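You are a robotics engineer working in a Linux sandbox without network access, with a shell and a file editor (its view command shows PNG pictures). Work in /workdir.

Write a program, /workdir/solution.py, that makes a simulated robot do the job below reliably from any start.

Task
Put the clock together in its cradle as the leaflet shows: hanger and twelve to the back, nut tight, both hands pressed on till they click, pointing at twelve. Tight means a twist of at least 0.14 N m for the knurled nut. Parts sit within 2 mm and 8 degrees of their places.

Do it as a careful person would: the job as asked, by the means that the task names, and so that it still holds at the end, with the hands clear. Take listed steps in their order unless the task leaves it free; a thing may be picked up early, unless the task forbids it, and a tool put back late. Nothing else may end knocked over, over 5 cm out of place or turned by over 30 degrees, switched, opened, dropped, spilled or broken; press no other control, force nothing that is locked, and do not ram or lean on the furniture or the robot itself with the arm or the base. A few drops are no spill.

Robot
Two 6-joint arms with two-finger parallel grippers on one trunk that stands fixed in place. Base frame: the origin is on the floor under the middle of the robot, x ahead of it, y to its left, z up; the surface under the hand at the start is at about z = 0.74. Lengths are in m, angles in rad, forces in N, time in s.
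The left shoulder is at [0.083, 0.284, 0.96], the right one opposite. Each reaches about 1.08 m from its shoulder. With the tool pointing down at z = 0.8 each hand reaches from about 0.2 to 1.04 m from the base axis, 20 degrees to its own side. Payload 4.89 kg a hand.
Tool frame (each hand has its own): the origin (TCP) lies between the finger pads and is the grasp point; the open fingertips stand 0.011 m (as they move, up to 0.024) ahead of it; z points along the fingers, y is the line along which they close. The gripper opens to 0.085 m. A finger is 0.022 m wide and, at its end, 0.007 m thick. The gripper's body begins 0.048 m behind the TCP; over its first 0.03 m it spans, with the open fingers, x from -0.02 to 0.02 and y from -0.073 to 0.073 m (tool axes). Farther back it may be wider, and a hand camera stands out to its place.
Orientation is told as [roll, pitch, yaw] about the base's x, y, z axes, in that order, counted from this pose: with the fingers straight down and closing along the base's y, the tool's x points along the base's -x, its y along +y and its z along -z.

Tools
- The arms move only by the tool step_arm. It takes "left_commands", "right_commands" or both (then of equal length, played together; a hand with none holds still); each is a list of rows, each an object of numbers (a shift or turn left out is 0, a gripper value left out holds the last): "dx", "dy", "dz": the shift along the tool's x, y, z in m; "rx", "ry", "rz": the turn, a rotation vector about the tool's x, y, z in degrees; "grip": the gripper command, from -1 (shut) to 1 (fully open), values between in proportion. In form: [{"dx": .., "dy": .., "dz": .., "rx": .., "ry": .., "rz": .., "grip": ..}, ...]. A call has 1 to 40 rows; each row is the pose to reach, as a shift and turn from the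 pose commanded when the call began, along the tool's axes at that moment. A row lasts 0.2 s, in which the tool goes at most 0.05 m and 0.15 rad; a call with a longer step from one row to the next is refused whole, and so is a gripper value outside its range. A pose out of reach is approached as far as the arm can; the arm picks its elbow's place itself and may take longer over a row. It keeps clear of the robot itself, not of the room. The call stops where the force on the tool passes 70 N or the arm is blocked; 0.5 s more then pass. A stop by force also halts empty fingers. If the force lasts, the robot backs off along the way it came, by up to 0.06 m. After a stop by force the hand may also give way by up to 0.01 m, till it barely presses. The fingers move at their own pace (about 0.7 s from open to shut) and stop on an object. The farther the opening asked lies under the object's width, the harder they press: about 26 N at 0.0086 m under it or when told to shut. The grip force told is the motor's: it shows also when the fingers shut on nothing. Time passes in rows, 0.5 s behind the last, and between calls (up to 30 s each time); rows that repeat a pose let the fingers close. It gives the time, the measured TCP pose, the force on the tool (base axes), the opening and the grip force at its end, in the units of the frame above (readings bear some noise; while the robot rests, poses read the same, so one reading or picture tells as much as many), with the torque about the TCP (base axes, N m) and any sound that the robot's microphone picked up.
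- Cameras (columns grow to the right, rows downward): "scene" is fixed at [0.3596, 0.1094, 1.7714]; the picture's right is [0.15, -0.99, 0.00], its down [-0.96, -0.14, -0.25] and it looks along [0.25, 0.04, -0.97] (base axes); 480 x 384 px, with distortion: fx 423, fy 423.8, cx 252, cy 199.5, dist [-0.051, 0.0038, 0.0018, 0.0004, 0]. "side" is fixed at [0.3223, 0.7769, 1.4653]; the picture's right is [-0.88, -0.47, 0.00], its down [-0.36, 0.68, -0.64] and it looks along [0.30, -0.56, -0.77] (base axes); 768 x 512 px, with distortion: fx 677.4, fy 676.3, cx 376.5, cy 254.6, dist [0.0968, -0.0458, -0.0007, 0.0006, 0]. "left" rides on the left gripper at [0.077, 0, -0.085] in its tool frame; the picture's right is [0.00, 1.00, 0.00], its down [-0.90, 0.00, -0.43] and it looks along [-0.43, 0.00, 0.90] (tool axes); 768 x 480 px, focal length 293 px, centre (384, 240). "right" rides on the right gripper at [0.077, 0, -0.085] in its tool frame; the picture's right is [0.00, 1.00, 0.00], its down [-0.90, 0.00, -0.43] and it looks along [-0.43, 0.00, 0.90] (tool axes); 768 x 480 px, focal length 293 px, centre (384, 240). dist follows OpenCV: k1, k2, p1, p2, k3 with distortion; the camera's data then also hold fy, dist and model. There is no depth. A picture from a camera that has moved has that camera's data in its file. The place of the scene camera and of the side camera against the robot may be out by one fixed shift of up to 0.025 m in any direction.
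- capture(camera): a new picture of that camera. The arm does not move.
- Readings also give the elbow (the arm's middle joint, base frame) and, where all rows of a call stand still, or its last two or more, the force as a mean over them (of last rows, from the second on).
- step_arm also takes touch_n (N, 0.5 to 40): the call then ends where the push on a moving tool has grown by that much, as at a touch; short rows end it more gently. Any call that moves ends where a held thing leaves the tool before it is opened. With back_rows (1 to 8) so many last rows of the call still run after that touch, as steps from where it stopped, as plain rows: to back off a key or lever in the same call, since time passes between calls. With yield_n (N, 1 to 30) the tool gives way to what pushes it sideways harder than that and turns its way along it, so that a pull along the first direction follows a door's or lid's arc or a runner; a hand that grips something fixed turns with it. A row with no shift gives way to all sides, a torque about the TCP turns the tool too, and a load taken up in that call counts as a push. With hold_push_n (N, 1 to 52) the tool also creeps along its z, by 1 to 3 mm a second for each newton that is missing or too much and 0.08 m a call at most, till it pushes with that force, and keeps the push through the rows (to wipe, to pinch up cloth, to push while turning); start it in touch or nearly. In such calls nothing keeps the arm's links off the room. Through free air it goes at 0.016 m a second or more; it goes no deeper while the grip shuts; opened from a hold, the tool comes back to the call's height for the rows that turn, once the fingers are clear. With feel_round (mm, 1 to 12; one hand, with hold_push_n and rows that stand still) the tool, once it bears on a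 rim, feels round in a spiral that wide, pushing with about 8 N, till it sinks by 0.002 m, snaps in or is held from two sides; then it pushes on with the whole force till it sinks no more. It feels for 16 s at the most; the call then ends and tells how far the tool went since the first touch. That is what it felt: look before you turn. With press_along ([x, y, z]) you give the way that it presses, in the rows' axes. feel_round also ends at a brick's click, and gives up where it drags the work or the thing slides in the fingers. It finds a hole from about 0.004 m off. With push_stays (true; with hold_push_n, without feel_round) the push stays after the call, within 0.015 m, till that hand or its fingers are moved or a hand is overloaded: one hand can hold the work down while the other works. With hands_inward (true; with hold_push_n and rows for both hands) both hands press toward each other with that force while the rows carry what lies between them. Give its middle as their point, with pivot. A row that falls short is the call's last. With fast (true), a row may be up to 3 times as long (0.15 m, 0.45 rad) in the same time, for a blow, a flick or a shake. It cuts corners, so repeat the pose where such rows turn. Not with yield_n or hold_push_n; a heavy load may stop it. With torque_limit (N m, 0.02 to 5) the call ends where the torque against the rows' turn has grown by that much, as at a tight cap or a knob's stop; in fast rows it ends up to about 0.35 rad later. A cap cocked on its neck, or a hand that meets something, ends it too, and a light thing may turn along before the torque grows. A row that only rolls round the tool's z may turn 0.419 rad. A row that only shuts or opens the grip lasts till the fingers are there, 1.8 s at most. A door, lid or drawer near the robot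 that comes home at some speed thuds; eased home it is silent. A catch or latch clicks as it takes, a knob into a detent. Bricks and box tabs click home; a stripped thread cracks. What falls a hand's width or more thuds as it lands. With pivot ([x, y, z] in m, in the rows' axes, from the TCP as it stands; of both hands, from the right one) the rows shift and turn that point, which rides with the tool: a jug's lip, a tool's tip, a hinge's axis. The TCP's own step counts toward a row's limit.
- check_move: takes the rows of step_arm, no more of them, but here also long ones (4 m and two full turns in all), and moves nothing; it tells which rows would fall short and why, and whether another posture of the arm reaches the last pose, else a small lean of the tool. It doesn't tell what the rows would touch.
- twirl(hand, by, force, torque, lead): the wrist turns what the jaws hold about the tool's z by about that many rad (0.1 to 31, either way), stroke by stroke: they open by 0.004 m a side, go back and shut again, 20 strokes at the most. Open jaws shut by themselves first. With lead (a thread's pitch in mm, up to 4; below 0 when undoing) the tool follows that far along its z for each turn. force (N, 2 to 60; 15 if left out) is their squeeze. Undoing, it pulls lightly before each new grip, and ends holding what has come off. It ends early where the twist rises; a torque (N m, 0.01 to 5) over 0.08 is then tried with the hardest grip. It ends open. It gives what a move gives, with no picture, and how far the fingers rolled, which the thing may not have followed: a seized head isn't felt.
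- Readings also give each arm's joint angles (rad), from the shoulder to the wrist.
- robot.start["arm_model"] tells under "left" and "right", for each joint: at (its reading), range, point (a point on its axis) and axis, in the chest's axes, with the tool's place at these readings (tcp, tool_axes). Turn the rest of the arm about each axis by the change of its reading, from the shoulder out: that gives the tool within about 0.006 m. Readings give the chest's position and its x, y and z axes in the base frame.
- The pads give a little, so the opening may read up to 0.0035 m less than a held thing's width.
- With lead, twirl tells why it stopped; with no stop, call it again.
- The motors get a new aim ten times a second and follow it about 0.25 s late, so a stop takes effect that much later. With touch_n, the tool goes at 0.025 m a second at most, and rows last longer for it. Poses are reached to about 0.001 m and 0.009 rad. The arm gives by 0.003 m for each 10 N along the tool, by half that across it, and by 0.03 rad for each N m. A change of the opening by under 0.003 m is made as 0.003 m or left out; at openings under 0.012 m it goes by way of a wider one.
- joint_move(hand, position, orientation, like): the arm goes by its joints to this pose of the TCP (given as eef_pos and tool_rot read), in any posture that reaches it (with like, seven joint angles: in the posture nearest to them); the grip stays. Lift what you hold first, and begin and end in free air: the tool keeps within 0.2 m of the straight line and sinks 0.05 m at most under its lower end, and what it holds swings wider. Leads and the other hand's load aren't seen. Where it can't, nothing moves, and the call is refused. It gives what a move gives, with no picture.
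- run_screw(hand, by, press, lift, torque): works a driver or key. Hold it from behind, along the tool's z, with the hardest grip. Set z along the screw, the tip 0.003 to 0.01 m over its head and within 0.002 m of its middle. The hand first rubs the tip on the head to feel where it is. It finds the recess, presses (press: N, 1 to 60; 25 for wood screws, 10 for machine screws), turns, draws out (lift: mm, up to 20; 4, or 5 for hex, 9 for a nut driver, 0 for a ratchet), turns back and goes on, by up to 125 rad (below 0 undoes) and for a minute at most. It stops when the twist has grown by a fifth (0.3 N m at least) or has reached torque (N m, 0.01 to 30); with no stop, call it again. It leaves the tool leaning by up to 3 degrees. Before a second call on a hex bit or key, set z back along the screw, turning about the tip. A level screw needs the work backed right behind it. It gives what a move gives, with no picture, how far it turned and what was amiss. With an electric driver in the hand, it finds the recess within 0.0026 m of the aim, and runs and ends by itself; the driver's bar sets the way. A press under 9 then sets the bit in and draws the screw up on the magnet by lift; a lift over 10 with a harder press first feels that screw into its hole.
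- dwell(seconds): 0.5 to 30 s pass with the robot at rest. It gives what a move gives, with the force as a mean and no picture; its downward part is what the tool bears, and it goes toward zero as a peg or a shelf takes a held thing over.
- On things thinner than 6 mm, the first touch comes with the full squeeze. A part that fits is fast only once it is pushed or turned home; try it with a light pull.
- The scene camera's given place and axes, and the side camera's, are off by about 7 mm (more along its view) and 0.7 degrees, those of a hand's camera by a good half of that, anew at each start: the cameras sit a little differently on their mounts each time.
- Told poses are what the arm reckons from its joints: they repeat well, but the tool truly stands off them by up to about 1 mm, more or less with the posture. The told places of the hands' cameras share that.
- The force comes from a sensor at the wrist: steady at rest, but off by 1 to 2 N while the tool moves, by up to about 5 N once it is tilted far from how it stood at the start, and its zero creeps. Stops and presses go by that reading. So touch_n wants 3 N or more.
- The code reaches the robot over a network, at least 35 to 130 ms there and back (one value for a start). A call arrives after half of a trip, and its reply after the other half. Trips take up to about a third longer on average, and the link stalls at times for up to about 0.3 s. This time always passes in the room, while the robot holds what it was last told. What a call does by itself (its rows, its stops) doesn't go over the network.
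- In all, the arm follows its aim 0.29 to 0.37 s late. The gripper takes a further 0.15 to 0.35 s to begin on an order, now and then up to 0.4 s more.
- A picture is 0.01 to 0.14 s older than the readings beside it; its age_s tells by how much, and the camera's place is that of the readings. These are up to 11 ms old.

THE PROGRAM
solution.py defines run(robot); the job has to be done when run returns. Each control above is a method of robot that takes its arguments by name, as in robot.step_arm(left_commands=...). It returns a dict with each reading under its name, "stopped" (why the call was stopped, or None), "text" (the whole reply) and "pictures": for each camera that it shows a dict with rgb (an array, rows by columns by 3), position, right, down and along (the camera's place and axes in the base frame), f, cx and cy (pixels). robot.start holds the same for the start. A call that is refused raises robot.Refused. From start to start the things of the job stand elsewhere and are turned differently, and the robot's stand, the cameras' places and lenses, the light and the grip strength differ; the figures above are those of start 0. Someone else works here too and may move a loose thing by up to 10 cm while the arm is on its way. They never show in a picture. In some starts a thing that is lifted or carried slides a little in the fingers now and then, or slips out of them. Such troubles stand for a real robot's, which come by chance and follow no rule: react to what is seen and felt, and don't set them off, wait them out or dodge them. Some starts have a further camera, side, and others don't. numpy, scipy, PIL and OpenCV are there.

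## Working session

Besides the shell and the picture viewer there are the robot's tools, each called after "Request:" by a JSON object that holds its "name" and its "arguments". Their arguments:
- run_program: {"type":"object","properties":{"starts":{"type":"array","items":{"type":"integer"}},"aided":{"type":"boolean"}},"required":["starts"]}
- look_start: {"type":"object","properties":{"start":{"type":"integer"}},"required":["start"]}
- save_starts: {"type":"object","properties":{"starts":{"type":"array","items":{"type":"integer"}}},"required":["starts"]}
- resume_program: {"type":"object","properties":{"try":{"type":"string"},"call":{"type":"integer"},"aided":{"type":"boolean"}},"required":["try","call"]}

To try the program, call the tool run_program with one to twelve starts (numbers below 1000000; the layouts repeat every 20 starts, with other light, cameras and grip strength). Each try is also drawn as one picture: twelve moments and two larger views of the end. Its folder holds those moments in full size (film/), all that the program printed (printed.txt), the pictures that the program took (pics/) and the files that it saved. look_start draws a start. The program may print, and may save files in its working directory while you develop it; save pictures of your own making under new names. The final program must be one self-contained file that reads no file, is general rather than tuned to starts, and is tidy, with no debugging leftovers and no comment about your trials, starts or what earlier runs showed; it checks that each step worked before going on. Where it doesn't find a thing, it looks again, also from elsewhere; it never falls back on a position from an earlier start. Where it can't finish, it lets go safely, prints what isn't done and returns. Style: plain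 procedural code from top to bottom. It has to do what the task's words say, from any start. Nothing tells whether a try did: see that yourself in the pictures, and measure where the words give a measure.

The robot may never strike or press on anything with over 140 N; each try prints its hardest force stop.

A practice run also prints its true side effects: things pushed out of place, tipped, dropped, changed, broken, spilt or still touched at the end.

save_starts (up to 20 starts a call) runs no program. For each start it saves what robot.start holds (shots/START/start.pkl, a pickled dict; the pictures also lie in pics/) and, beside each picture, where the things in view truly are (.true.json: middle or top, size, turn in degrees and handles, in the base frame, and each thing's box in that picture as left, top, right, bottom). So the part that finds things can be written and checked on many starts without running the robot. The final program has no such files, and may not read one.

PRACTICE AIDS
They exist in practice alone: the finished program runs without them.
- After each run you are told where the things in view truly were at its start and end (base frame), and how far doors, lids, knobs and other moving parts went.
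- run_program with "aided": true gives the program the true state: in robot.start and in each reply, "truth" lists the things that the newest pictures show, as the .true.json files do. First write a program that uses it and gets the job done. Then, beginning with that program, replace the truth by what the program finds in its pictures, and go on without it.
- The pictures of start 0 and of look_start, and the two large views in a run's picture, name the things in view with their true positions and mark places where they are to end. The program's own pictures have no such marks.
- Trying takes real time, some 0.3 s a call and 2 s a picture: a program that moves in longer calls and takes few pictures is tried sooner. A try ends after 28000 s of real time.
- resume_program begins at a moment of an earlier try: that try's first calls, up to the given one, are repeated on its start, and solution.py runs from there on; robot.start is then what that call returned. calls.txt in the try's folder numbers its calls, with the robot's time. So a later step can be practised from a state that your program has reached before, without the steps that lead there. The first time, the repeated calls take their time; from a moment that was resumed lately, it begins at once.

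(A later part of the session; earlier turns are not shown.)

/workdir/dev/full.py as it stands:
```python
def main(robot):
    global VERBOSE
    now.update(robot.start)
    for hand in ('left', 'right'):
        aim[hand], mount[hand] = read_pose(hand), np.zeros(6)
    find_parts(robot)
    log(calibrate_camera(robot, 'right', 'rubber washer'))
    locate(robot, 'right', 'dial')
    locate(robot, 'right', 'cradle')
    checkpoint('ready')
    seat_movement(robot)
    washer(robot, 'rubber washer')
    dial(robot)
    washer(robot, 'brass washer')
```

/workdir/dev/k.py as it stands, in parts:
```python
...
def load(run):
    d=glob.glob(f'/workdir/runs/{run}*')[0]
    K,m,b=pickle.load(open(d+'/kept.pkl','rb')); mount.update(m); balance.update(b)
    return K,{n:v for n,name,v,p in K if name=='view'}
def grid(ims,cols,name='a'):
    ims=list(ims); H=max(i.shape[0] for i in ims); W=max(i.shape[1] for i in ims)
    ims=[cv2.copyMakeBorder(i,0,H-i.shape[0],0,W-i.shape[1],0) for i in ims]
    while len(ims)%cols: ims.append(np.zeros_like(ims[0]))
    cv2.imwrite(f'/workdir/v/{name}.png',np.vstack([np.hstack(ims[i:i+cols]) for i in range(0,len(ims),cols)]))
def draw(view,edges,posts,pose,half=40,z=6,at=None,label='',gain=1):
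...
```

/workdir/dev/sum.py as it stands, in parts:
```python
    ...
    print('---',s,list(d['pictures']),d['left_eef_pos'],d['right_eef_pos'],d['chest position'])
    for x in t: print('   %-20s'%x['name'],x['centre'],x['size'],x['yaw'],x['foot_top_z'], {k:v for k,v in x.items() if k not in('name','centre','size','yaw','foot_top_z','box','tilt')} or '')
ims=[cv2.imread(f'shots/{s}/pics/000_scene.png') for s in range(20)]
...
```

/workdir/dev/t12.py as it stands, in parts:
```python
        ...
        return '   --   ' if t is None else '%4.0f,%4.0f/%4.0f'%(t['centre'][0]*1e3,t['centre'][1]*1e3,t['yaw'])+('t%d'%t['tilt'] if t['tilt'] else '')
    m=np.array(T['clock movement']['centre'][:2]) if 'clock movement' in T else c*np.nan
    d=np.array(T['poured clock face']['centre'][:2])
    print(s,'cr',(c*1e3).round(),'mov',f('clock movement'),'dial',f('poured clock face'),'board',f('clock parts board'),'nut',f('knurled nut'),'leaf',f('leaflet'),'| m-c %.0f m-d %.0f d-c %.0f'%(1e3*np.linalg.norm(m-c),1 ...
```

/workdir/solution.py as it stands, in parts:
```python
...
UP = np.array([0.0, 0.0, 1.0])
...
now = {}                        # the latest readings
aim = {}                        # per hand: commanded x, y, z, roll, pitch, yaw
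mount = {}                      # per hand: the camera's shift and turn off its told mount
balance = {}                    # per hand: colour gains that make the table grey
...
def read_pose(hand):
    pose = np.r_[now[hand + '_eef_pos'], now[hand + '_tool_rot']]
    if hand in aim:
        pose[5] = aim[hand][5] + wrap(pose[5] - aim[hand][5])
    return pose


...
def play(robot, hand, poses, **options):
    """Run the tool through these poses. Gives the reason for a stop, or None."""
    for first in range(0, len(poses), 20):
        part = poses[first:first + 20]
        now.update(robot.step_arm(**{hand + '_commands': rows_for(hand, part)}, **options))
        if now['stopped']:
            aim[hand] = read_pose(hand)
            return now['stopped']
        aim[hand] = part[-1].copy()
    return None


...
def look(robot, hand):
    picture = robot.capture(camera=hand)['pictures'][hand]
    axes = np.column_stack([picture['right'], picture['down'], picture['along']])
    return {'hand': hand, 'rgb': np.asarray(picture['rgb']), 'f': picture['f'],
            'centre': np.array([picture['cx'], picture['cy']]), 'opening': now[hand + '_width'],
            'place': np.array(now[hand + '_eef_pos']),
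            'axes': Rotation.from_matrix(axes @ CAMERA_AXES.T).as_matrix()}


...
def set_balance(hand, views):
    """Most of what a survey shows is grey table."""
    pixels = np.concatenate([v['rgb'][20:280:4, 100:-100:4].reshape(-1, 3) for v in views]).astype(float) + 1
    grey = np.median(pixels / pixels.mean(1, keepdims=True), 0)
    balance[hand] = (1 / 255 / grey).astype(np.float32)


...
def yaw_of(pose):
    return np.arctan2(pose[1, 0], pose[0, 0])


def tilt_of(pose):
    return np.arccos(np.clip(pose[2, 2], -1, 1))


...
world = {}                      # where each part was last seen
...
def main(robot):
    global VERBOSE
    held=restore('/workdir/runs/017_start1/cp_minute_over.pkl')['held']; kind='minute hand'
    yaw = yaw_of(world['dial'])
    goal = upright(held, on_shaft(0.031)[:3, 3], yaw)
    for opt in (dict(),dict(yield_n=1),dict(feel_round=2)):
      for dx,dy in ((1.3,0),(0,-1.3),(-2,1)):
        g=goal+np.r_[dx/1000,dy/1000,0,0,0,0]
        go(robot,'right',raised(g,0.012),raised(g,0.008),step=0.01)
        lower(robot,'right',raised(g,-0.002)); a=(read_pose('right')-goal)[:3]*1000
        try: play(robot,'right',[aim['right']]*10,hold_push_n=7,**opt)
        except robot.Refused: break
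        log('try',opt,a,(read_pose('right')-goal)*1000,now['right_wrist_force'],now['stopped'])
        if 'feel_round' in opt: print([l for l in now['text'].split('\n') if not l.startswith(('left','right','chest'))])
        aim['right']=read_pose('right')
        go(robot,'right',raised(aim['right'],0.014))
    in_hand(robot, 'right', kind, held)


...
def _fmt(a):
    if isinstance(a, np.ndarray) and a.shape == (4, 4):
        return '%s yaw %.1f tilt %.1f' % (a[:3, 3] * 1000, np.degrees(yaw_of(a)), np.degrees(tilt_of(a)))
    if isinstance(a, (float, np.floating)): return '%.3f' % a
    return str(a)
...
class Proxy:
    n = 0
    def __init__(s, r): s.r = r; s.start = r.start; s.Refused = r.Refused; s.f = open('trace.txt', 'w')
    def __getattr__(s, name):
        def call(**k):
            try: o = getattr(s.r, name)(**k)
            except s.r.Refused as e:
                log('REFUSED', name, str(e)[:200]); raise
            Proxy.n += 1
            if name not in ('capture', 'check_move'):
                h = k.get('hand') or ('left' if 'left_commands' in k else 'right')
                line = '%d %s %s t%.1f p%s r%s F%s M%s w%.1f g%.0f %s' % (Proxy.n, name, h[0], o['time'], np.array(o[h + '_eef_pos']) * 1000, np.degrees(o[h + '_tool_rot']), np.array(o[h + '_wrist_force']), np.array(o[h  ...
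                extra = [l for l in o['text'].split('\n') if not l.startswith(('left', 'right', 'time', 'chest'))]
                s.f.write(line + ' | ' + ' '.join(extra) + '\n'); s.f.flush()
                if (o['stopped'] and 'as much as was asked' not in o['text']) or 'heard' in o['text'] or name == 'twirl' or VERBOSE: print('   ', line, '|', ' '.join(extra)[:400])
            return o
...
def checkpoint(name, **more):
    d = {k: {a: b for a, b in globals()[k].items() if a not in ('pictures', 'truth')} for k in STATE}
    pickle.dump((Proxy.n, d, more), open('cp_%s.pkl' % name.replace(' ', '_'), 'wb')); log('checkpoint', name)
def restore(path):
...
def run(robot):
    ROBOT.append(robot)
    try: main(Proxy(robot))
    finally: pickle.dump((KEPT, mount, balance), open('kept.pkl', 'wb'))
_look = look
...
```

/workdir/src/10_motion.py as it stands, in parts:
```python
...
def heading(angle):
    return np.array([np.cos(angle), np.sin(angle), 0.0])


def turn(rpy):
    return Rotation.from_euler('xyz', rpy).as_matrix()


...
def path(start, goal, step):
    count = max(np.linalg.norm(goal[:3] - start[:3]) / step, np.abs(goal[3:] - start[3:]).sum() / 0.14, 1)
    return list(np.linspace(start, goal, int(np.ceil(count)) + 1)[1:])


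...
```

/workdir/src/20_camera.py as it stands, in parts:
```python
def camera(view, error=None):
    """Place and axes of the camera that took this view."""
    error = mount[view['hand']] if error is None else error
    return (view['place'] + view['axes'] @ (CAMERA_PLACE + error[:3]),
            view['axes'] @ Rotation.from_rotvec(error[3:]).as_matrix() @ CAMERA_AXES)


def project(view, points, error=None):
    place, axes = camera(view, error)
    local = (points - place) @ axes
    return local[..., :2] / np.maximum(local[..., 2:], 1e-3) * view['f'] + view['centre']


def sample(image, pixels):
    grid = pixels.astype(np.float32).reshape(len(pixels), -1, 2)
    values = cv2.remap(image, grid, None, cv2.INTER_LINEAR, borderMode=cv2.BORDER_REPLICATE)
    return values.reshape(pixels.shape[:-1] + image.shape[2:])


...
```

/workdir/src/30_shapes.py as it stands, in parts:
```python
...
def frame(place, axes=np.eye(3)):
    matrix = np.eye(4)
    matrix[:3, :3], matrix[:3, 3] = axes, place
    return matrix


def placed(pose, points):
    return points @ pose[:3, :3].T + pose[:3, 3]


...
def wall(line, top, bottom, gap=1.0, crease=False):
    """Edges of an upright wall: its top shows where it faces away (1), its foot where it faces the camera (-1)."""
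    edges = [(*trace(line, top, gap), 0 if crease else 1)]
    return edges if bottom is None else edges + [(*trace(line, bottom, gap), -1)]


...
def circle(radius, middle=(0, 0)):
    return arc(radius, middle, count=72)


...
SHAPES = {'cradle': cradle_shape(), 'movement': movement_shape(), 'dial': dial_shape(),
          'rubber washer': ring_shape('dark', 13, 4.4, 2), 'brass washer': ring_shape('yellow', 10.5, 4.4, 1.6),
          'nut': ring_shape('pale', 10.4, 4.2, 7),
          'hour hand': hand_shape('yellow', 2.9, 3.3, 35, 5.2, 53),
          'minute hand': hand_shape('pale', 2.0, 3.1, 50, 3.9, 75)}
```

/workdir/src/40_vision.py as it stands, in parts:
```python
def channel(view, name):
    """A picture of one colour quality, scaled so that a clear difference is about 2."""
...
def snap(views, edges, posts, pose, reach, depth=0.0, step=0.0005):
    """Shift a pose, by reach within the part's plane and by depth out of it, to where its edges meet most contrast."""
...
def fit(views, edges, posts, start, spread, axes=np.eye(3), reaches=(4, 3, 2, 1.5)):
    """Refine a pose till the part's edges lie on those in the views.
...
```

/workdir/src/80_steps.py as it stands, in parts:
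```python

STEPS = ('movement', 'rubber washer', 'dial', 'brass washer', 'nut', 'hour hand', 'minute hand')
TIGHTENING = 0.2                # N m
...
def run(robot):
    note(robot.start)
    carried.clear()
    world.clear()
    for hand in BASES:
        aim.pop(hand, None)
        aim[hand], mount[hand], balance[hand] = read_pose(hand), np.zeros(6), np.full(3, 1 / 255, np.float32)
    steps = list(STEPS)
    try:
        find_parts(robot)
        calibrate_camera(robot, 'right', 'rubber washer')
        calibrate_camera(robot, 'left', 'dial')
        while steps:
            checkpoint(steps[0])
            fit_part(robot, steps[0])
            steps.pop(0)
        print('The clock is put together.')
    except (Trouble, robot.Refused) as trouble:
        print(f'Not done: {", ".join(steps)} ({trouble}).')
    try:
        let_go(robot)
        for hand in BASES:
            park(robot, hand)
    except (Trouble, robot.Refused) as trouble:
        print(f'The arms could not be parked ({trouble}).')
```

View /workdir/v/a.png

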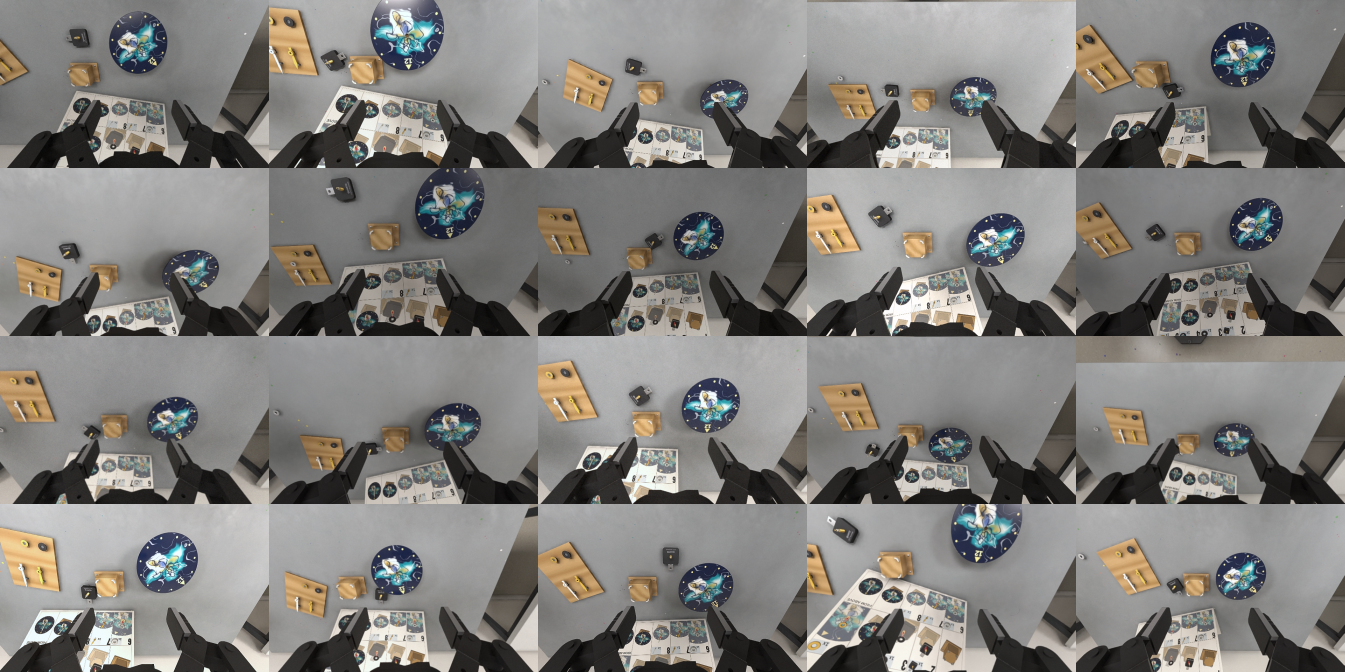

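```bash
cd /workdir; python3 - <<'E'
p='src/80_steps.py'; s=open(p).read()
s=s.replace('''        aim.pop(hand, None)
        aim[hand], mount[hand], balance[hand] = read_pose(hand), np.zeros(6), np.full(3, 1 / 255, np.float32)
''','''        aim[hand], mount[hand] = read_pose(hand), np.zeros(6)
        set_balance(hand, [look(robot, hand)])
''').replace('''    carried.clear()
    world.clear()
''','''    for state in (aim, world, carried):
        state.clear()
''')
open(p,'w').write(s)
E
cat > dev/harness.py <<'E'


# ---- development harness
import pickle, time as _time, os, builtins
np.set_printoptions(precision=1, suppress=True, linewidth=220)
KEPT = []; ROBOT = []; LOG = open('log.txt', 'w'); T0 = _time.time()
NAMES = {'clock movement': 'movement', 'poured clock face': 'dial', 'knurled nut': 'nut'}
def _fmt(a):
    if isinstance(a, np.ndarray) and a.shape == (4, 4):
        return '%s yaw %.1f tilt %.1f' % (a[:3, 3] * 1000, np.degrees(yaw_of(a)), np.degrees(tilt_of(a)))
    if isinstance(a, (float, np.floating)): return '%.3f' % a
    return str(a)
def log(*a): builtins.print('[%d]' % Proxy.n, *map(_fmt, a), file=LOG, flush=True)
def print(*a): log('PRINT', *a); builtins.print('[%d]' % Proxy.n, *a)
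def keep(name, view, pose=None):
    KEPT.append((Proxy.n, name, {k: v for k, v in view.items() if k in ('hand', 'rgb', 'f', 'centre', 'opening', 'place', 'axes', 'truth')}, pose))
    t = view.get('truth', {}).get(name.replace(' in hand', ''))
    if t and pose is not None:
        log('      truth', name, np.array(t['centre']) * 1000, 'yaw', (t['yaw'] + 270) % 360 - 180, 'tilt', t['tilt'], 'z', t['foot_top_z'])
class Proxy:
    n = 0; truth = {}
    def __init__(s, r): s.r = r; s.start = r.start; s.Refused = r.Refused; s.f = open('trace.txt', 'w')
    def __getattr__(s, name):
        def call(**k):
            try: o = getattr(s.r, name)(**k)
            except s.r.Refused as e:
                log('REFUSED', name, str(e)[:300]); raise
            Proxy.n += 1
            if name == 'capture':
                t = o.get('truth') or []
                if isinstance(t, dict): t = t.get('things', [])
                Proxy.truth = {NAMES.get(x['name'], x['name']): x for x in t}
            if name not in ('capture', 'check_move'):
                h = k.get('hand') or ('left' if 'left_commands' in k else 'right')
                line = '%d %s %s t%.0f p%s r%s F%s w%.1f g%.0f %s' % (Proxy.n, name, h[0], o['time'], np.array(o[h + '_eef_pos']) * 1000, np.degrees(o[h + '_tool_rot']), np.array(o[h + '_wrist_force']), o[h + '_width'] * 1000, o[h + '_grip_force'], {a: b for a, b in k.items() if 'commands' not in a and a not in ('hand', 'like')} or '')
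                extra = [l for l in o['text'].split('\n') if not l.startswith(('left', 'right', 'time', 'chest', 'truth')) and 'joints allow' not in l]
                s.f.write(line + ' | ' + ' '.join(extra) + '\n'); s.f.flush()
                if (o['stopped'] and 'as much as was asked' not in o['text']) or 'heard' in o['text'] or 'feel_round' in k or VERBOSE: log('   ', line, '|', ' '.join(extra)[:400])
            return o
        return call
VERBOSE = False
STATE = ('aim', 'mount', 'balance', 'world', 'now', 'carried')
def checkpoint(name, **more):
    d = {k: {a: b for a, b in globals()[k].items() if a not in ('pictures', 'truth')} for k in STATE}
    pickle.dump((Proxy.n, d, more), open('cp_%s.pkl' % name.replace(' ', '_'), 'wb')); log('==== checkpoint', name, 'robot t', now.get('time'), 'real', _time.time() - T0)
def restore(path):
    Proxy.n, d, more = pickle.load(open(path, 'rb'))
    for k in STATE: globals()[k].update(d[k])
    now.update(ROBOT[0].start)
    for h in aim: aim[h] = read_pose(h)
    return more
if 'main' not in globals(): main = run
def run(robot):
    ROBOT.append(robot)
    try: main(Proxy(robot))
    finally:
        log('end, real', _time.time() - T0)
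        pickle.dump((KEPT, mount, balance), open('kept.pkl', 'wb'))
_look = look
def look(robot, hand):
    v = _look(robot, hand); v['truth'] = Proxy.truth; keep('view', v); return v
E
dev/build.sh ""; cat > dev/build.sh <<'E'
#!/bin/bash
# build.sh [main.py] : dev build
cd /workdir; (cat src/[1-8]*.py $1; cat dev/harness.py) > solution.py; python3 -m py_compile solution.py && echo built
E
dev/build.sh; python3 -m pyflakes solution.py 2>&1 | head; df -h /workdir | tail -1; du -sh runs/010_start1 runs/010_start1/*
```

```text
built
built
python3.13: No module named pyflakes
/dev/vda        252G  2.9G   79G   4% /
78M	runs/010_start1
```

Request:
{"name": "run_program", "arguments": {"starts": [0,9], "aided": true}}

```text
start 0: the program ran to its end; ended at 475 s after 334 calls; force stops 0; side effects: none; picture: runs/019_start0/film.png
truly, at the start (base frame, m): clock movement middle [0.551, 0.167, 0.763], turned -178.0 degrees; rubber washer middle [0.535, -0.165, 0.756], turned -67.0 degrees; poured clock face middle [0.574, 0.388, 0.818], turned -44.0 degrees; brass washer middle [0.556, -0.215, 0.756], turned -67.0 degrees; knurled nut middle [0.595, -0.194, 0.752], turned -148.0 degrees; hour hand middle [0.645, -0.146, 0.758], turned -67.0 degrees; minute hand middle [0.678, -0.197, 0.758], turned -67.0 degrees; dial rest middle [0.574, 0.388, 0.777], turned -72.0 degrees; clock parts board middle [0.619, -0.189, 0.747], turned -67.0 degrees; leaflet middle [0.905, 0.298, 0.873], turned -100.0 degrees
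truly, at the end (base frame, m): clock movement middle [0.696, 0.169, 0.825], turned -91.0 degrees; rubber washer middle [0.685, 0.169, 0.819], turned -70.0 degrees; poured clock face middle [0.574, 0.388, 0.818], turned -44.0 degrees; brass washer middle [0.556, -0.215, 0.756], turned -67.0 degrees; knurled nut middle [0.595, -0.194, 0.752], turned -148.0 degrees; hour hand middle [0.645, -0.146, 0.758], turned -67.0 degrees; minute hand middle [0.678, -0.197, 0.758], turned -67.0 degrees; dial rest middle [0.574, 0.388, 0.777], turned -72.0 degrees
[123] The rubber washer does not sit right.
[137] The rubber washer does not sit right.
[151] The rubber washer does not sit right.
[313] With the rubber washer: the rubber washer could not be gripped.
[329] The rubber washer does not sit right.
[329] Not done: rubber washer, dial, brass washer, nut, hour hand, minute hand (the rubber washer could not be fitted).

start 9: the program ran to its end; ended at 641 s after 382 calls; force stops 0; side effects: none; picture: runs/019_start9/film.png
truly, at the start (base frame, m): clock movement middle [0.598, -0.171, 0.763], turned -150.0 degrees; rubber washer middle [0.517, -0.369, 0.756], turned -72.0 degrees; poured clock face middle [0.555, 0.225, 0.818], turned -36.0 degrees; brass washer middle [0.534, -0.421, 0.756], turned -72.0 degrees; knurled nut middle [0.638, -0.484, 0.748], turned 105.0 degrees; hour hand middle [0.628, -0.359, 0.758], turned -72.0 degrees; minute hand middle [0.657, -0.412, 0.758], turned -72.0 degrees; clock parts board middle [0.598, -0.4, 0.747], turned -72.0 degrees; dial rest middle [0.555, 0.225, 0.777], turned -64.0 degrees; leaflet middle [0.87, 0.066, 0.873], turned -80.0 degrees
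truly, at the end (base frame, m): clock movement middle [0.646, -0.03, 0.825], turned -90.0 degrees; rubber washer middle [0.635, -0.03, 0.819], turned -45.0 degrees; poured clock face middle [0.555, 0.225, 0.818], turned -36.0 degrees; brass washer middle [0.534, -0.421, 0.756], turned -72.0 degrees; knurled nut middle [0.638, -0.484, 0.748], turned 105.0 degrees; hour hand middle [0.628, -0.359, 0.758], turned -72.0 degrees; minute hand middle [0.657, -0.412, 0.758], turned -72.0 degrees; clock parts board middle [0.598, -0.4, 0.747], turned -72.0 degrees
[124] The rubber washer does not sit right.
[189] With the rubber washer: the rubber washer was not found.
[248] With the rubber washer: the rubber washer was not found.
[313] With the rubber washer: the rubber washer was not found.
[375] With the rubber washer: the rubber washer was not found.
[377] Not done: rubber washer, dial, brass washer, nut, hour hand, minute hand (the rubber washer could not be fitted).
```

```bash
cd /workdir; head -75 runs/019_start0/log.txt; tail -1 runs/019_start0/log.txt; echo; head -60 runs/019_start9/log.txt; du -sh runs/019*
```

```text
[17] cradle [682.9 168.3 804. ] yaw 0.0 tilt 0.0
[17] movement [546.3 176.7 757. ] yaw 0.0 tilt 0.0
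[17] dial [572.4 388.6 821. ] yaw 0.0 tilt 0.0
[17] rubber washer [ 533.8 -164.7  757. ] yaw 0.0 tilt 0.0
[17] brass washer [ 556.5 -215.6  757. ] yaw 0.0 tilt 0.0
[17] nut [ 595.1 -194.   751. ] yaw 0.0 tilt 0.0
[17] hour hand [ 627.9 -153.   757. ] yaw 24.0 tilt 0.0
[17] minute hand [ 652.7 -210.5  757. ] yaw 24.0 tilt 0.0
[19] locate rubber washer [ 536.3 -164.   753.1] yaw 0.0 tilt 0.0
[39] cal right [ 0.8 -1.5 -1.4 -4.4 -2.7  4.3] 10 0.205
[43] locate dial [573.7 390.7 816.3] yaw 46.1 tilt 0.0
[63] cal left [ 0.1 -2.2 -3.7 -0.3 -4.2  5.1] 53 0.184
[63] ==== checkpoint movement robot t 100.400 real 122.340
[70] locate movement [550.5 177.8 755.8] yaw -88.2 tilt 0.0
[74] locate cradle [685.  169.8 803.2] yaw -0.1 tilt 0.0
[78] low look [550.4 177.7 755.7] yaw -88.2 tilt 0.0 0.860 yaw -20.000
[78]       truth movement [551. 167. 763.] yaw -88.000 tilt 0 z [0.74, 0.786]
[80] at depth False [ 0.2 -0.4  0.2 -0.   2.   2.1] 0.801
[80]       truth movement [551. 167. 763.] yaw -88.000 tilt 0 z [0.74, 0.786]
[83] in hand movement [ 0.1  0.1 27.6] was [ 0.2  0.3 27.4] [550.5 177.7 775.7] yaw -88.3 tilt 0.5 support 0.861
[83]       truth movement in hand [550. 167. 783.] yaw -88.000 tilt 0 z [0.76, 0.807]
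[85] in hand movement [ 0.1  0.1 27.6] was [ 0.1  0.1 27.6] [684.9 169.2 842.4] yaw -0.1 tilt 1.0 support 0.875
[85]       truth movement in hand [696. 169. 850.] yaw 0.000 tilt 0 z [0.827, 0.874]
[87] lowered [-0.4  0.2 -0.2  0.   4.  -1.7]
[96] on seat movement [684.8 169.7 817.3] yaw -0.6 tilt 0.0 off [-0.2 -0.1 -0.4] askew 0.483 support 0.757
[96]       truth movement [696. 170. 825.] yaw 0.000 tilt 0 z [0.802, 0.848]
[96]       truth movement [696. 170. 825.] yaw 0.000 tilt 0 z [0.802, 0.848]
[96] ==== checkpoint rubber washer robot t 159.500 real 180.357
[100] locate rubber washer [ 535.5 -164.9  756.3] yaw 3.8 tilt 0.0
[104] low look [ 535.6 -164.9  756.5] yaw 3.8 tilt 0.0 0.948 yaw 0.000
[104]       truth rubber washer [ 535. -165.  756.] yaw 23.000 tilt 0 z [0.755, 0.757]
[106] at depth False [ 0.3  0.2 -0.1  2.  -2.   2. ] 0.907
[106]       truth rubber washer [ 535. -165.  756.] yaw 23.000 tilt 0 z [0.755, 0.757]
[109] in hand rubber washer [ 0.2 -0.3 18.6] was [ 0.2 -0.2 18.6] [ 535.1 -165.   776.7] yaw 3.9 tilt 1.7 support 0.652
[109]       truth rubber washer in hand [ 535. -165.  776.] yaw 22.000 tilt 0 z [0.775, 0.777]
[110] miss right [ 1.4 -0.6 -1.  -5.   0.  -4.6]
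[112] in hand rubber washer [ 0.1 -0.3 18.7] was [ 0.2 -0.3 18.6] [685.1 169.7 859.3] yaw 3.4 tilt 2.2 support 0.549
[112]       truth rubber washer in hand [685. 170. 859.] yaw 22.000 tilt 0 z [0.858, 0.86]
[114] lowered [0.  0.1 0.7 2.  0.  3.4]
[123] on seat rubber washer [684.6 169.4 822.1] yaw -0.6 tilt 0.0 off [-0.2 -0.3  2.9] askew 0.000 support 0.414
[123]       truth rubber washer [685. 169. 819.] yaw 20.000 tilt 0 z [0.818, 0.82]
[123]       truth rubber washer [685. 169. 819.] yaw 20.000 tilt 0 z [0.818, 0.82]
[123] PRINT The rubber washer does not sit right.
[130] on seat rubber washer [684.7 168.8 821. ] yaw -0.6 tilt 0.0 off [-0.1 -0.9  1.7] askew 0.000 support 0.444
[130]       truth rubber washer [685. 169. 819.] yaw 20.000 tilt 0 z [0.818, 0.82]
[130]       truth rubber washer [685. 169. 819.] yaw 20.000 tilt 0 z [0.818, 0.82]
[137] on seat rubber washer [684.5 169.3 821.5] yaw -0.6 tilt 0.0 off [-0.3 -0.4  2.3] askew 0.000 support 0.414
[137]       truth rubber washer [685. 169. 819.] yaw 20.000 tilt 0 z [0.818, 0.82]
[137]       truth rubber washer [685. 169. 819.] yaw 20.000 tilt 0 z [0.818, 0.82]
[137] PRINT The rubber washer does not sit right.
[144] on seat rubber washer [684.6 168.8 821. ] yaw -0.6 tilt 0.0 off [-0.2 -0.9  1.7] askew 0.000 support 0.482
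[144]       truth rubber washer [685. 169. 819.] yaw 20.000 tilt 0 z [0.818, 0.82]
[144]       truth rubber washer [685. 169. 819.] yaw 20.000 tilt 0 z [0.818, 0.82]
[151] on seat rubber washer [684.4 169.5 821.4] yaw -0.6 tilt 0.0 off [-0.4 -0.2  2.1] askew 0.000 support 0.427
[151]       truth rubber washer [685. 169. 819.] yaw 20.000 tilt 0 z [0.818, 0.82]
[151]       truth rubber washer [685. 169. 819.] yaw 20.000 tilt 0 z [0.818, 0.82]
[151] PRINT The rubber washer does not sit right.
[158] on seat rubber washer [684.3 169.3 822.1] yaw -0.6 tilt 0.0 off [-0.5 -0.4  2.8] askew 0.000 support 0.440
[158]       truth rubber washer [685. 169. 819.] yaw 20.000 tilt 0 z [0.818, 0.82]
[158]       truth rubber washer [685. 169. 819.] yaw 20.000 tilt 0 z [0.818, 0.82]
[162] locate rubber washer None
[180] locate rubber washer None
[181] miss right [-17.6 -18.6  -1.7   2.   -2.    2. ]
[182] miss right [-17.2 -18.1  -2.    5.   -1.    2. ]
[184] miss right [  -16.1   -16.5    -1.9    10.     -2.  -1669. ]
[185] miss right [  -15.5   -15.2    -2.3    16.     -6.  -1410. ]
[186] locate rubber washer None
[190] locate rubber washer None
[191] miss right [ 283.8  332.7  -40.1    2.    -5.  1400. ]
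[202] miss right [  1.  -10.3  -0.2   3.   -2.   -3. ]
[203] miss right [ 0.5 -8.7 -0.8  5.  -2.  -1. ]
[210] locate rubber washer None
[211] miss right [-44.3 -45.   34.9   0.   -5.    0. ]
[212] miss right [-43.5 -43.9  33.1   0.   -7.   -1. ]
[214] miss right [ -42.7  -43.    34.6   -7.   -12.  1937. ]
[334] end, real 578.566

[17] cradle [629.5 -25.1 804. ] yaw 0.0 tilt 0.0
[17] movement [ 584.5 -158.2  757. ] yaw 30.0 tilt 0.0
[17] dial [549.1 229.6 821. ] yaw 0.0 tilt 0.0
[17] rubber washer [ 510.4 -365.5  757. ] yaw 0.0 tilt 0.0
[17] brass washer [ 529.4 -417.1  757. ] yaw 0.0 tilt 0.0
[17] nut [ 631.8 -480.5  751. ] yaw 0.0 tilt 31.5
[17] hour hand [ 605.4 -360.5  757. ] yaw 18.0 tilt 0.0
[17] minute hand [ 623.8 -417.5  757. ] yaw 18.0 tilt 0.0
[19] locate rubber washer [ 513.6 -365.1  749.9] yaw -0.0 tilt 0.0
[39] cal right [-2.4 -2.7 -4.6  3.2 -8.5  1.3] 10 0.143
[43] locate dial [554.9 223.5 826.3] yaw 53.1 tilt 0.0
[63] cal left [-0.6  1.8  5.  -2.2  2.7 -1. ] 58 0.529
[63] ==== checkpoint movement robot t 101.800 real 122.768
[66] miss right [-1.6  0.6  0.1  2.   0.   7. ]
[70] locate movement [ 593.  -161.2  755.9] yaw -60.3 tilt 0.0
[74] locate cradle [635.3 -29.9 803.5] yaw -0.1 tilt 0.0
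[78] low look [ 592.9 -161.2  755.8] yaw -60.3 tilt 0.0 0.837 yaw -15.000
[78]       truth movement [ 598. -171.  763.] yaw -60.000 tilt 0 z [0.74, 0.786]
[80] at depth False [-0.3 -0.3  0.1  2.  -2.  -5.2] 0.851
[80]       truth movement [ 598. -171.  763.] yaw -60.000 tilt 0 z [0.74, 0.786]
[83] in hand movement [ 0.5  0.1 27. ] was [-0.2  0.2 27.2] [ 592.1 -161.   776.1] yaw -60.3 tilt 0.8 support 0.857
[83]       truth movement in hand [ 598. -171.  783.] yaw -60.000 tilt 0 z [0.76, 0.807]
[85] in hand movement [ 0.6  0.2 26.9] was [ 0.5  0.1 27. ] [635.1 -29.1 843.3] yaw -0.4 tilt 1.3 support 0.863
[85]       truth movement in hand [646. -29. 851.] yaw 0.000 tilt 0 z [0.827, 0.874]
[87] lowered [ 0.1 -0.3  5.9 -1.   5.   3.2]
[88] pushed {'yield_n': 1.0} [-0.1 -0.4 -0.1  2.  -4.   4.2]
[97] on seat movement [636.2 -29.9 817.3] yaw 0.2 tilt 0.0 off [ 0.8  0.1 -0.7] askew 0.294 support 0.751
[97]       truth movement [647. -30. 825.] yaw 0.000 tilt 0 z [0.802, 0.848]
[97]       truth movement [647. -30. 825.] yaw 0.000 tilt 0 z [0.802, 0.848]
[97] ==== checkpoint rubber washer robot t 161.600 real 183.841
[101] locate rubber washer [ 517.1 -368.7  756.9] yaw 3.8 tilt 0.0
[105] low look [ 517.  -368.8  756.5] yaw 3.8 tilt 0.0 0.951 yaw -25.000
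[105]       truth rubber washer [ 517. -369.  756.] yaw 18.000 tilt 0 z [0.755, 0.757]
[107] at depth False [ 0.1 -0.1 -0.1 -0.  -0.   0.3] 0.911
[107]       truth rubber washer [ 517. -369.  756.] yaw 18.000 tilt 0 z [0.755, 0.757]
[110] in hand rubber washer [ 0.1 -0.1 18.8] was [ 0.1  0.1 18.7] [ 517.1 -368.9  776.5] yaw 3.7 tilt 1.1 support 0.574
[110]       truth rubber washer in hand [ 517. -369.  776.] yaw 19.000 tilt 2 z [0.775, 0.778]
[112] in hand rubber washer [-0.1 -0.4 18.8] was [ 0.1 -0.1 18.8] [636.6 -30.2 859.4] yaw 28.7 tilt 1.3 support 0.557
[112]       truth rubber washer in hand [636. -30. 859.] yaw 44.000 tilt 2 z [0.858, 0.861]
[114] lowered [-0.4 -0.1 12.8  0.  -3.   5.1]
[115] pushed {'yield_n': 1.0} [0.1 0.1 0.2 2.  2.  5.1]
[124] on seat rubber washer [635.1 -29.8 821.5] yaw 0.2 tilt 0.0 off [-1.1  0.1  2.1] askew 0.000 support 0.432
[124]       truth rubber washer [635. -30. 819.] yaw 45.000 tilt 0 z [0.818, 0.82]
[124]       truth rubber washer [635. -30. 819.] yaw 45.000 tilt 0 z [0.818, 0.82]
[124] PRINT The rubber washer does not sit right.
[131] on seat rubber washer [635.1 -29.8 821.3] yaw 0.2 tilt 0.0 off [-1.1  0.1  2. ] askew 0.000 support 0.449
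[131]       truth rubber washer [635. -30. 819.] yaw 45.000 tilt 0 z [0.818, 0.82]
[131]       truth rubber washer [635. -30. 819.] yaw 45.000 tilt 0 z [0.818, 0.82]
[135] locate rubber washer None
[153] locate rubber washer None
[157] locate rubber washer None
[161] locate rubber washer None
[172] miss right [  3.  -10.4  -0.5   5.   -2.   -6. ]
[173] miss right [ 1.5 -8.7  0.2  9.  -4.  -7. ]
[177] miss right [ 2.7  0.1 -1.1 -2.   0.   7. ]
[181] locate rubber washer None
[185] locate rubber washer None
[189] locate rubber washer None
[189] PRINT With the rubber washer: the rubber washer was not found.
[198] on seat rubber washer [635.  -29.9 821.5] yaw 0.2 tilt 0.0 off [-1.2 -0.   2.2] askew 0.000 support 0.435
211M	runs/019_start0
246M	runs/019_start9
```

```bash
cd /workdir; cat > dev/t14.py <<'E'
import sys; sys.path.insert(0,'dev')
from k import *
ims=[]
for run,ns in (('019_start0',(119,121,123)),('019_start9',(120,122,124))):
    K,V=load(run)
    mv=[p for n,name,v,p in K if name=='movement' and p is not None][-1]
    seat=frame(mv[:3,3]+0.002*UP)
    for n in ns[:2]:
        ims.append(draw(V[n],[],[],seat,40,4,label=n,gain=1.8))
        ims.append(draw(V[n],SHAPES['rubber washer']['edges'],[],seat,40,4,label=n,gain=1.8))
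grid(ims,4)
E
python3 dev/t14.py
```

```text
(no output)
```

View /workdir/v/a.png

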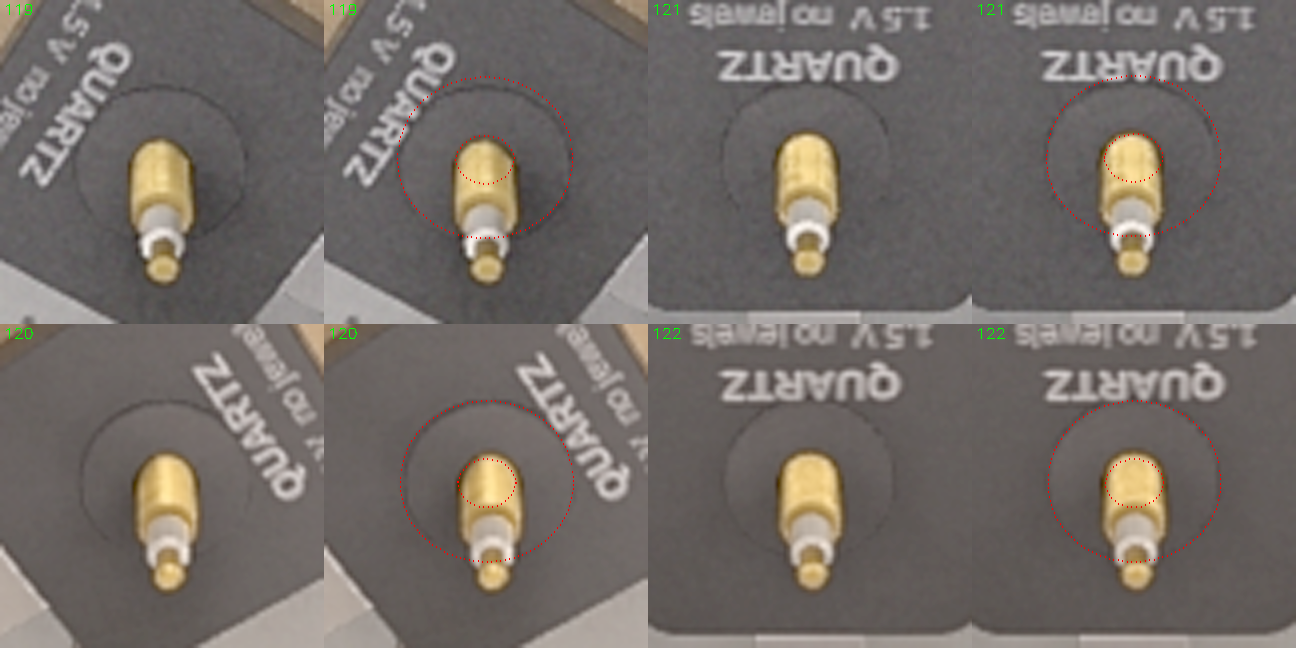

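```bash
cd /workdir; cat > dev/t15.py <<'E'
import sys; sys.path.insert(0,'dev')
from k import *
def rim(views, seat):
    shifts = np.array([(x, y, -3) for x in range(-4, 5) for y in range(-4, 5)]) * 0.0004
    lines = []
    for view in views:
        toward = camera(view)[0] - seat[:3, 3]
        ways = np.array([heading(np.arctan2(toward[1], toward[0]) + a) for a in np.linspace(-1.4, 1.4, 40)])
        inner, rim, outer = (sample(channel(view, 'dark'), project(view, seat[:3, 3] + shifts[:, None] + radius * ways)) for radius in (0.0115, 0.013, 0.0145))
        lines.append(rim - np.maximum(inner,outer))
    L=np.hstack(lines)
    m=np.median(L,axis=1); k=m.argmax()
    return m[k], np.mean(L>0,1).max(), shifts[k]*1000, [np.median(l[k]) for l in lines]
for run,ns,ms in (('019_start0',(119,121,123),(92,94,96)),('019_start9',(120,122,124),(93,95,97))):
    K,V=load(run)
    mv=[p for n,name,v,p in K if name=='movement' and p is not None][-1]
    seat=frame(mv[:3,3]+0.002*UP)
    print(rim([V[n] for n in ns],seat)); print('  none',rim([V[n] for n in ms],seat))
E
python3 dev/t15.py
```

```text
(np.float32(0.59381676), np.float64(0.875), array([ 0.8, -0.4, -1.2]), [np.float32(0.5071354), np.float32(0.4894433), np.float32(0.8609519)])
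  none (np.float32(-0.04971218), np.float64(0.3333333333333333), array([ 1.2, -1.2, -1.2]), [np.float32(-0.016876698), np.float32(-0.07673645), np.float32(-0.081113815)])
(np.float32(0.5568142), np.float64(0.8166666666666667), array([-0.8, -0.4, -1.2]), [np.float32(0.6273179), np.float32(0.29131985), np.float32(0.622345)])
  none (np.float32(-0.04785204), np.float64(0.24166666666666667), array([ 1.2,  0. , -1.2]), [np.float32(-0.043907166), np.float32(-0.06366205), np.float32(-0.046946526)])
```

```bash
cd /workdir; grep -E "^(179|181|182|184|185|187|189|191|192|211|212|214|215) " runs/019_start0/trace.txt | cut -c1-420; cat > dev/t16.py <<'E'
import sys; sys.path.insert(0,'dev')
from k import *
K,V=load('019_start9')
ns=[n for n in V if 43<n<=63]
def log(*a): print(*a)
import k; k.log=log
views=[V[n] for n in ns]
dial=frame([0.555,0.225,0.821],turn([0,0,np.radians(54)]))
mids=placed(dial,np.array([0.08*heading(np.pi/6*h) for h in range(1,12,2)]))
edges=wall(circle(2.7),0,None,0.5,True)
for v in views:
    out=[]
    for m in mids:
        pose=snap([v],edges,[],frame(m),0.002); pose,s=fit([v],edges,[],pose,[0.003]*3+[1e-5]*3,reaches=(3,2,1.5))
        out.append('%.2f %s'%(s,np.round(project(v,pose[:3,3])-project(v,m),1)))
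    print(out)
E
python3 dev/t16.py
```

```text
179 step_arm r t284 p[ 535.5 -159.1  885. ] r[  0.   -0.1 -57.2] F[-0.2 -0.7 -0.3] w50.4 g0  | 
181 step_arm r t288 p[785.5 111.  932.3] r[  0.1  -0.1 -57.2] F[-0.3 -0.5 -0.1] w50.4 g0  | 
182 step_arm r t289 p[785.9 111.5 932. ] r[  0.3  -0.1 -57.2] F[-0.3 -0.5 -0.2] w50.4 g0  | 
184 step_arm r t291 p[787.  113.1 932.1] r[  0.6  -0.1 -38.3] F[ 0.  -0.7 -0.1] w50.4 g0  | 
185 step_arm r t292 p[787.6 114.4 931.7] r[  0.9  -0.3 -23.5] F[-0.1 -0.6 -0.2] w50.4 g0  | 
187 step_arm r t295 p[695.6 184.8 934.6] r[  0.    0.1 -57.4] F[ 0.  -0.6 -0.3] w50.4 g0  | 
189 step_arm r t300 p[695.8 184.4 934.5] r[ 0.2  0.  57.3] F[ 0.2 -0.4 -0.2] w50.4 g0  | 
191 step_arm r t301 p[ 693.8  182.7 1009.9] r[ 0.1 -0.3 57.3] F[ 0.  -0.6 -0.5] w50.4 g0  | 
192 step_arm r t305 p[ 409.3 -149.5 1049.8] r[  0.   -0.2 -23.1] F[ 0.2 -0.6 -0.4] w50.4 g0  | 
211 step_arm r t337 p[791.5 109.2 919.9] r[ 0.  -0.3 57.3] F[ 0.  -0.8 -0.3] w50.4 g0  | 
212 step_arm r t338 p[792.3 110.3 918.1] r[ 0.  -0.4 57.2] F[ 0.  -0.6 -0.3] w50.4 g0  | 
214 step_arm r t339 p[793.1 111.2 919.6] r[-0.4 -0.7 53.7] F[ 0.1 -0.6 -0.2] w50.4 g0  | 
215 step_arm r t340 p[794.6 112.5 916.7] r[-0.1 -1.  45.6] F[-0.3 -0.5 -0.4] w50.4 g0  | 
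['0.94 [1.4 0.8]', '0.90 [2.  0.4]', '0.95 [ 1.7 -0.4]', '0.91 [ 0.8 -0.5]', '0.93 [0.2 0.2]', '0.93 [0.7 1. ]']
['0.96 [-0.6  1.1]', '0.99 [-0.7  1.2]', '0.99 [-0.5  1.3]', '0.99 [-0.1  0.6]', '0.88 [-0.6  0.3]', '0.92 [-0.9  0.9]']
['0.96 [-1.9  1.2]', '0.99 [-1.2  0.7]', '0.96 [-1.   0.3]', '0.99 [-0.3  0.2]', '0.94 [-0.6 -0.8]', '0.94 [-2.4  0.3]']
['0.94 [0.  1.7]', '0.00 [0. 0.]', '0.99 [0.9 2. ]', '0.96 [1.4 1.6]', '0.95 [1.1 0.7]', '0.00 [0. 0.]']
['0.92 [-1.6  1.7]', '0.97 [-1.4  1.2]', '0.99 [-0.8  0.8]', '0.96 [-0.5  0.1]', '0.96 [-2.7  1. ]', '0.95 [-2.5  1.9]']
['0.97 [2.  0.9]', '0.96 [ 3.2 -0.3]', '0.93 [ 1.8 -1.5]', '0.95 [ 0.2 -0.5]', '0.95 [0.1 0.6]', '0.92 [0.8 1. ]']
['0.93 [2.  1.6]', '0.94 [2.3 1.1]', '0.97 [2.3 0.5]', '0.95 [ 1.7 -0.2]', '0.94 [0.5 0.3]', '0.93 [0.9 1.8]']
['0.95 [2.3 1.3]', '0.93 [ 3.1 -0.1]', '0.96 [ 2.2 -1.3]', '0.95 [ 0.6 -1.1]', '0.97 [-0.1  0.3]', '0.94 [0.7 1.5]']
['0.94 [ 1.7 -1.7]', '0.99 [ 1.4 -2.3]', '0.98 [ 0.9 -2.1]', '0.97 [ 0.5 -1.6]', '0.92 [ 0.6 -0.8]', '0.89 [ 1.4 -0.7]']
['0.92 [ 0.2 -2.9]', '0.99 [-1.3 -2. ]', '0.96 [-1.  -1.4]', '0.99 [-0.6 -0.9]', '0.99 [ 0.7 -0.4]', '0.95 [ 2.1 -1.2]']
```

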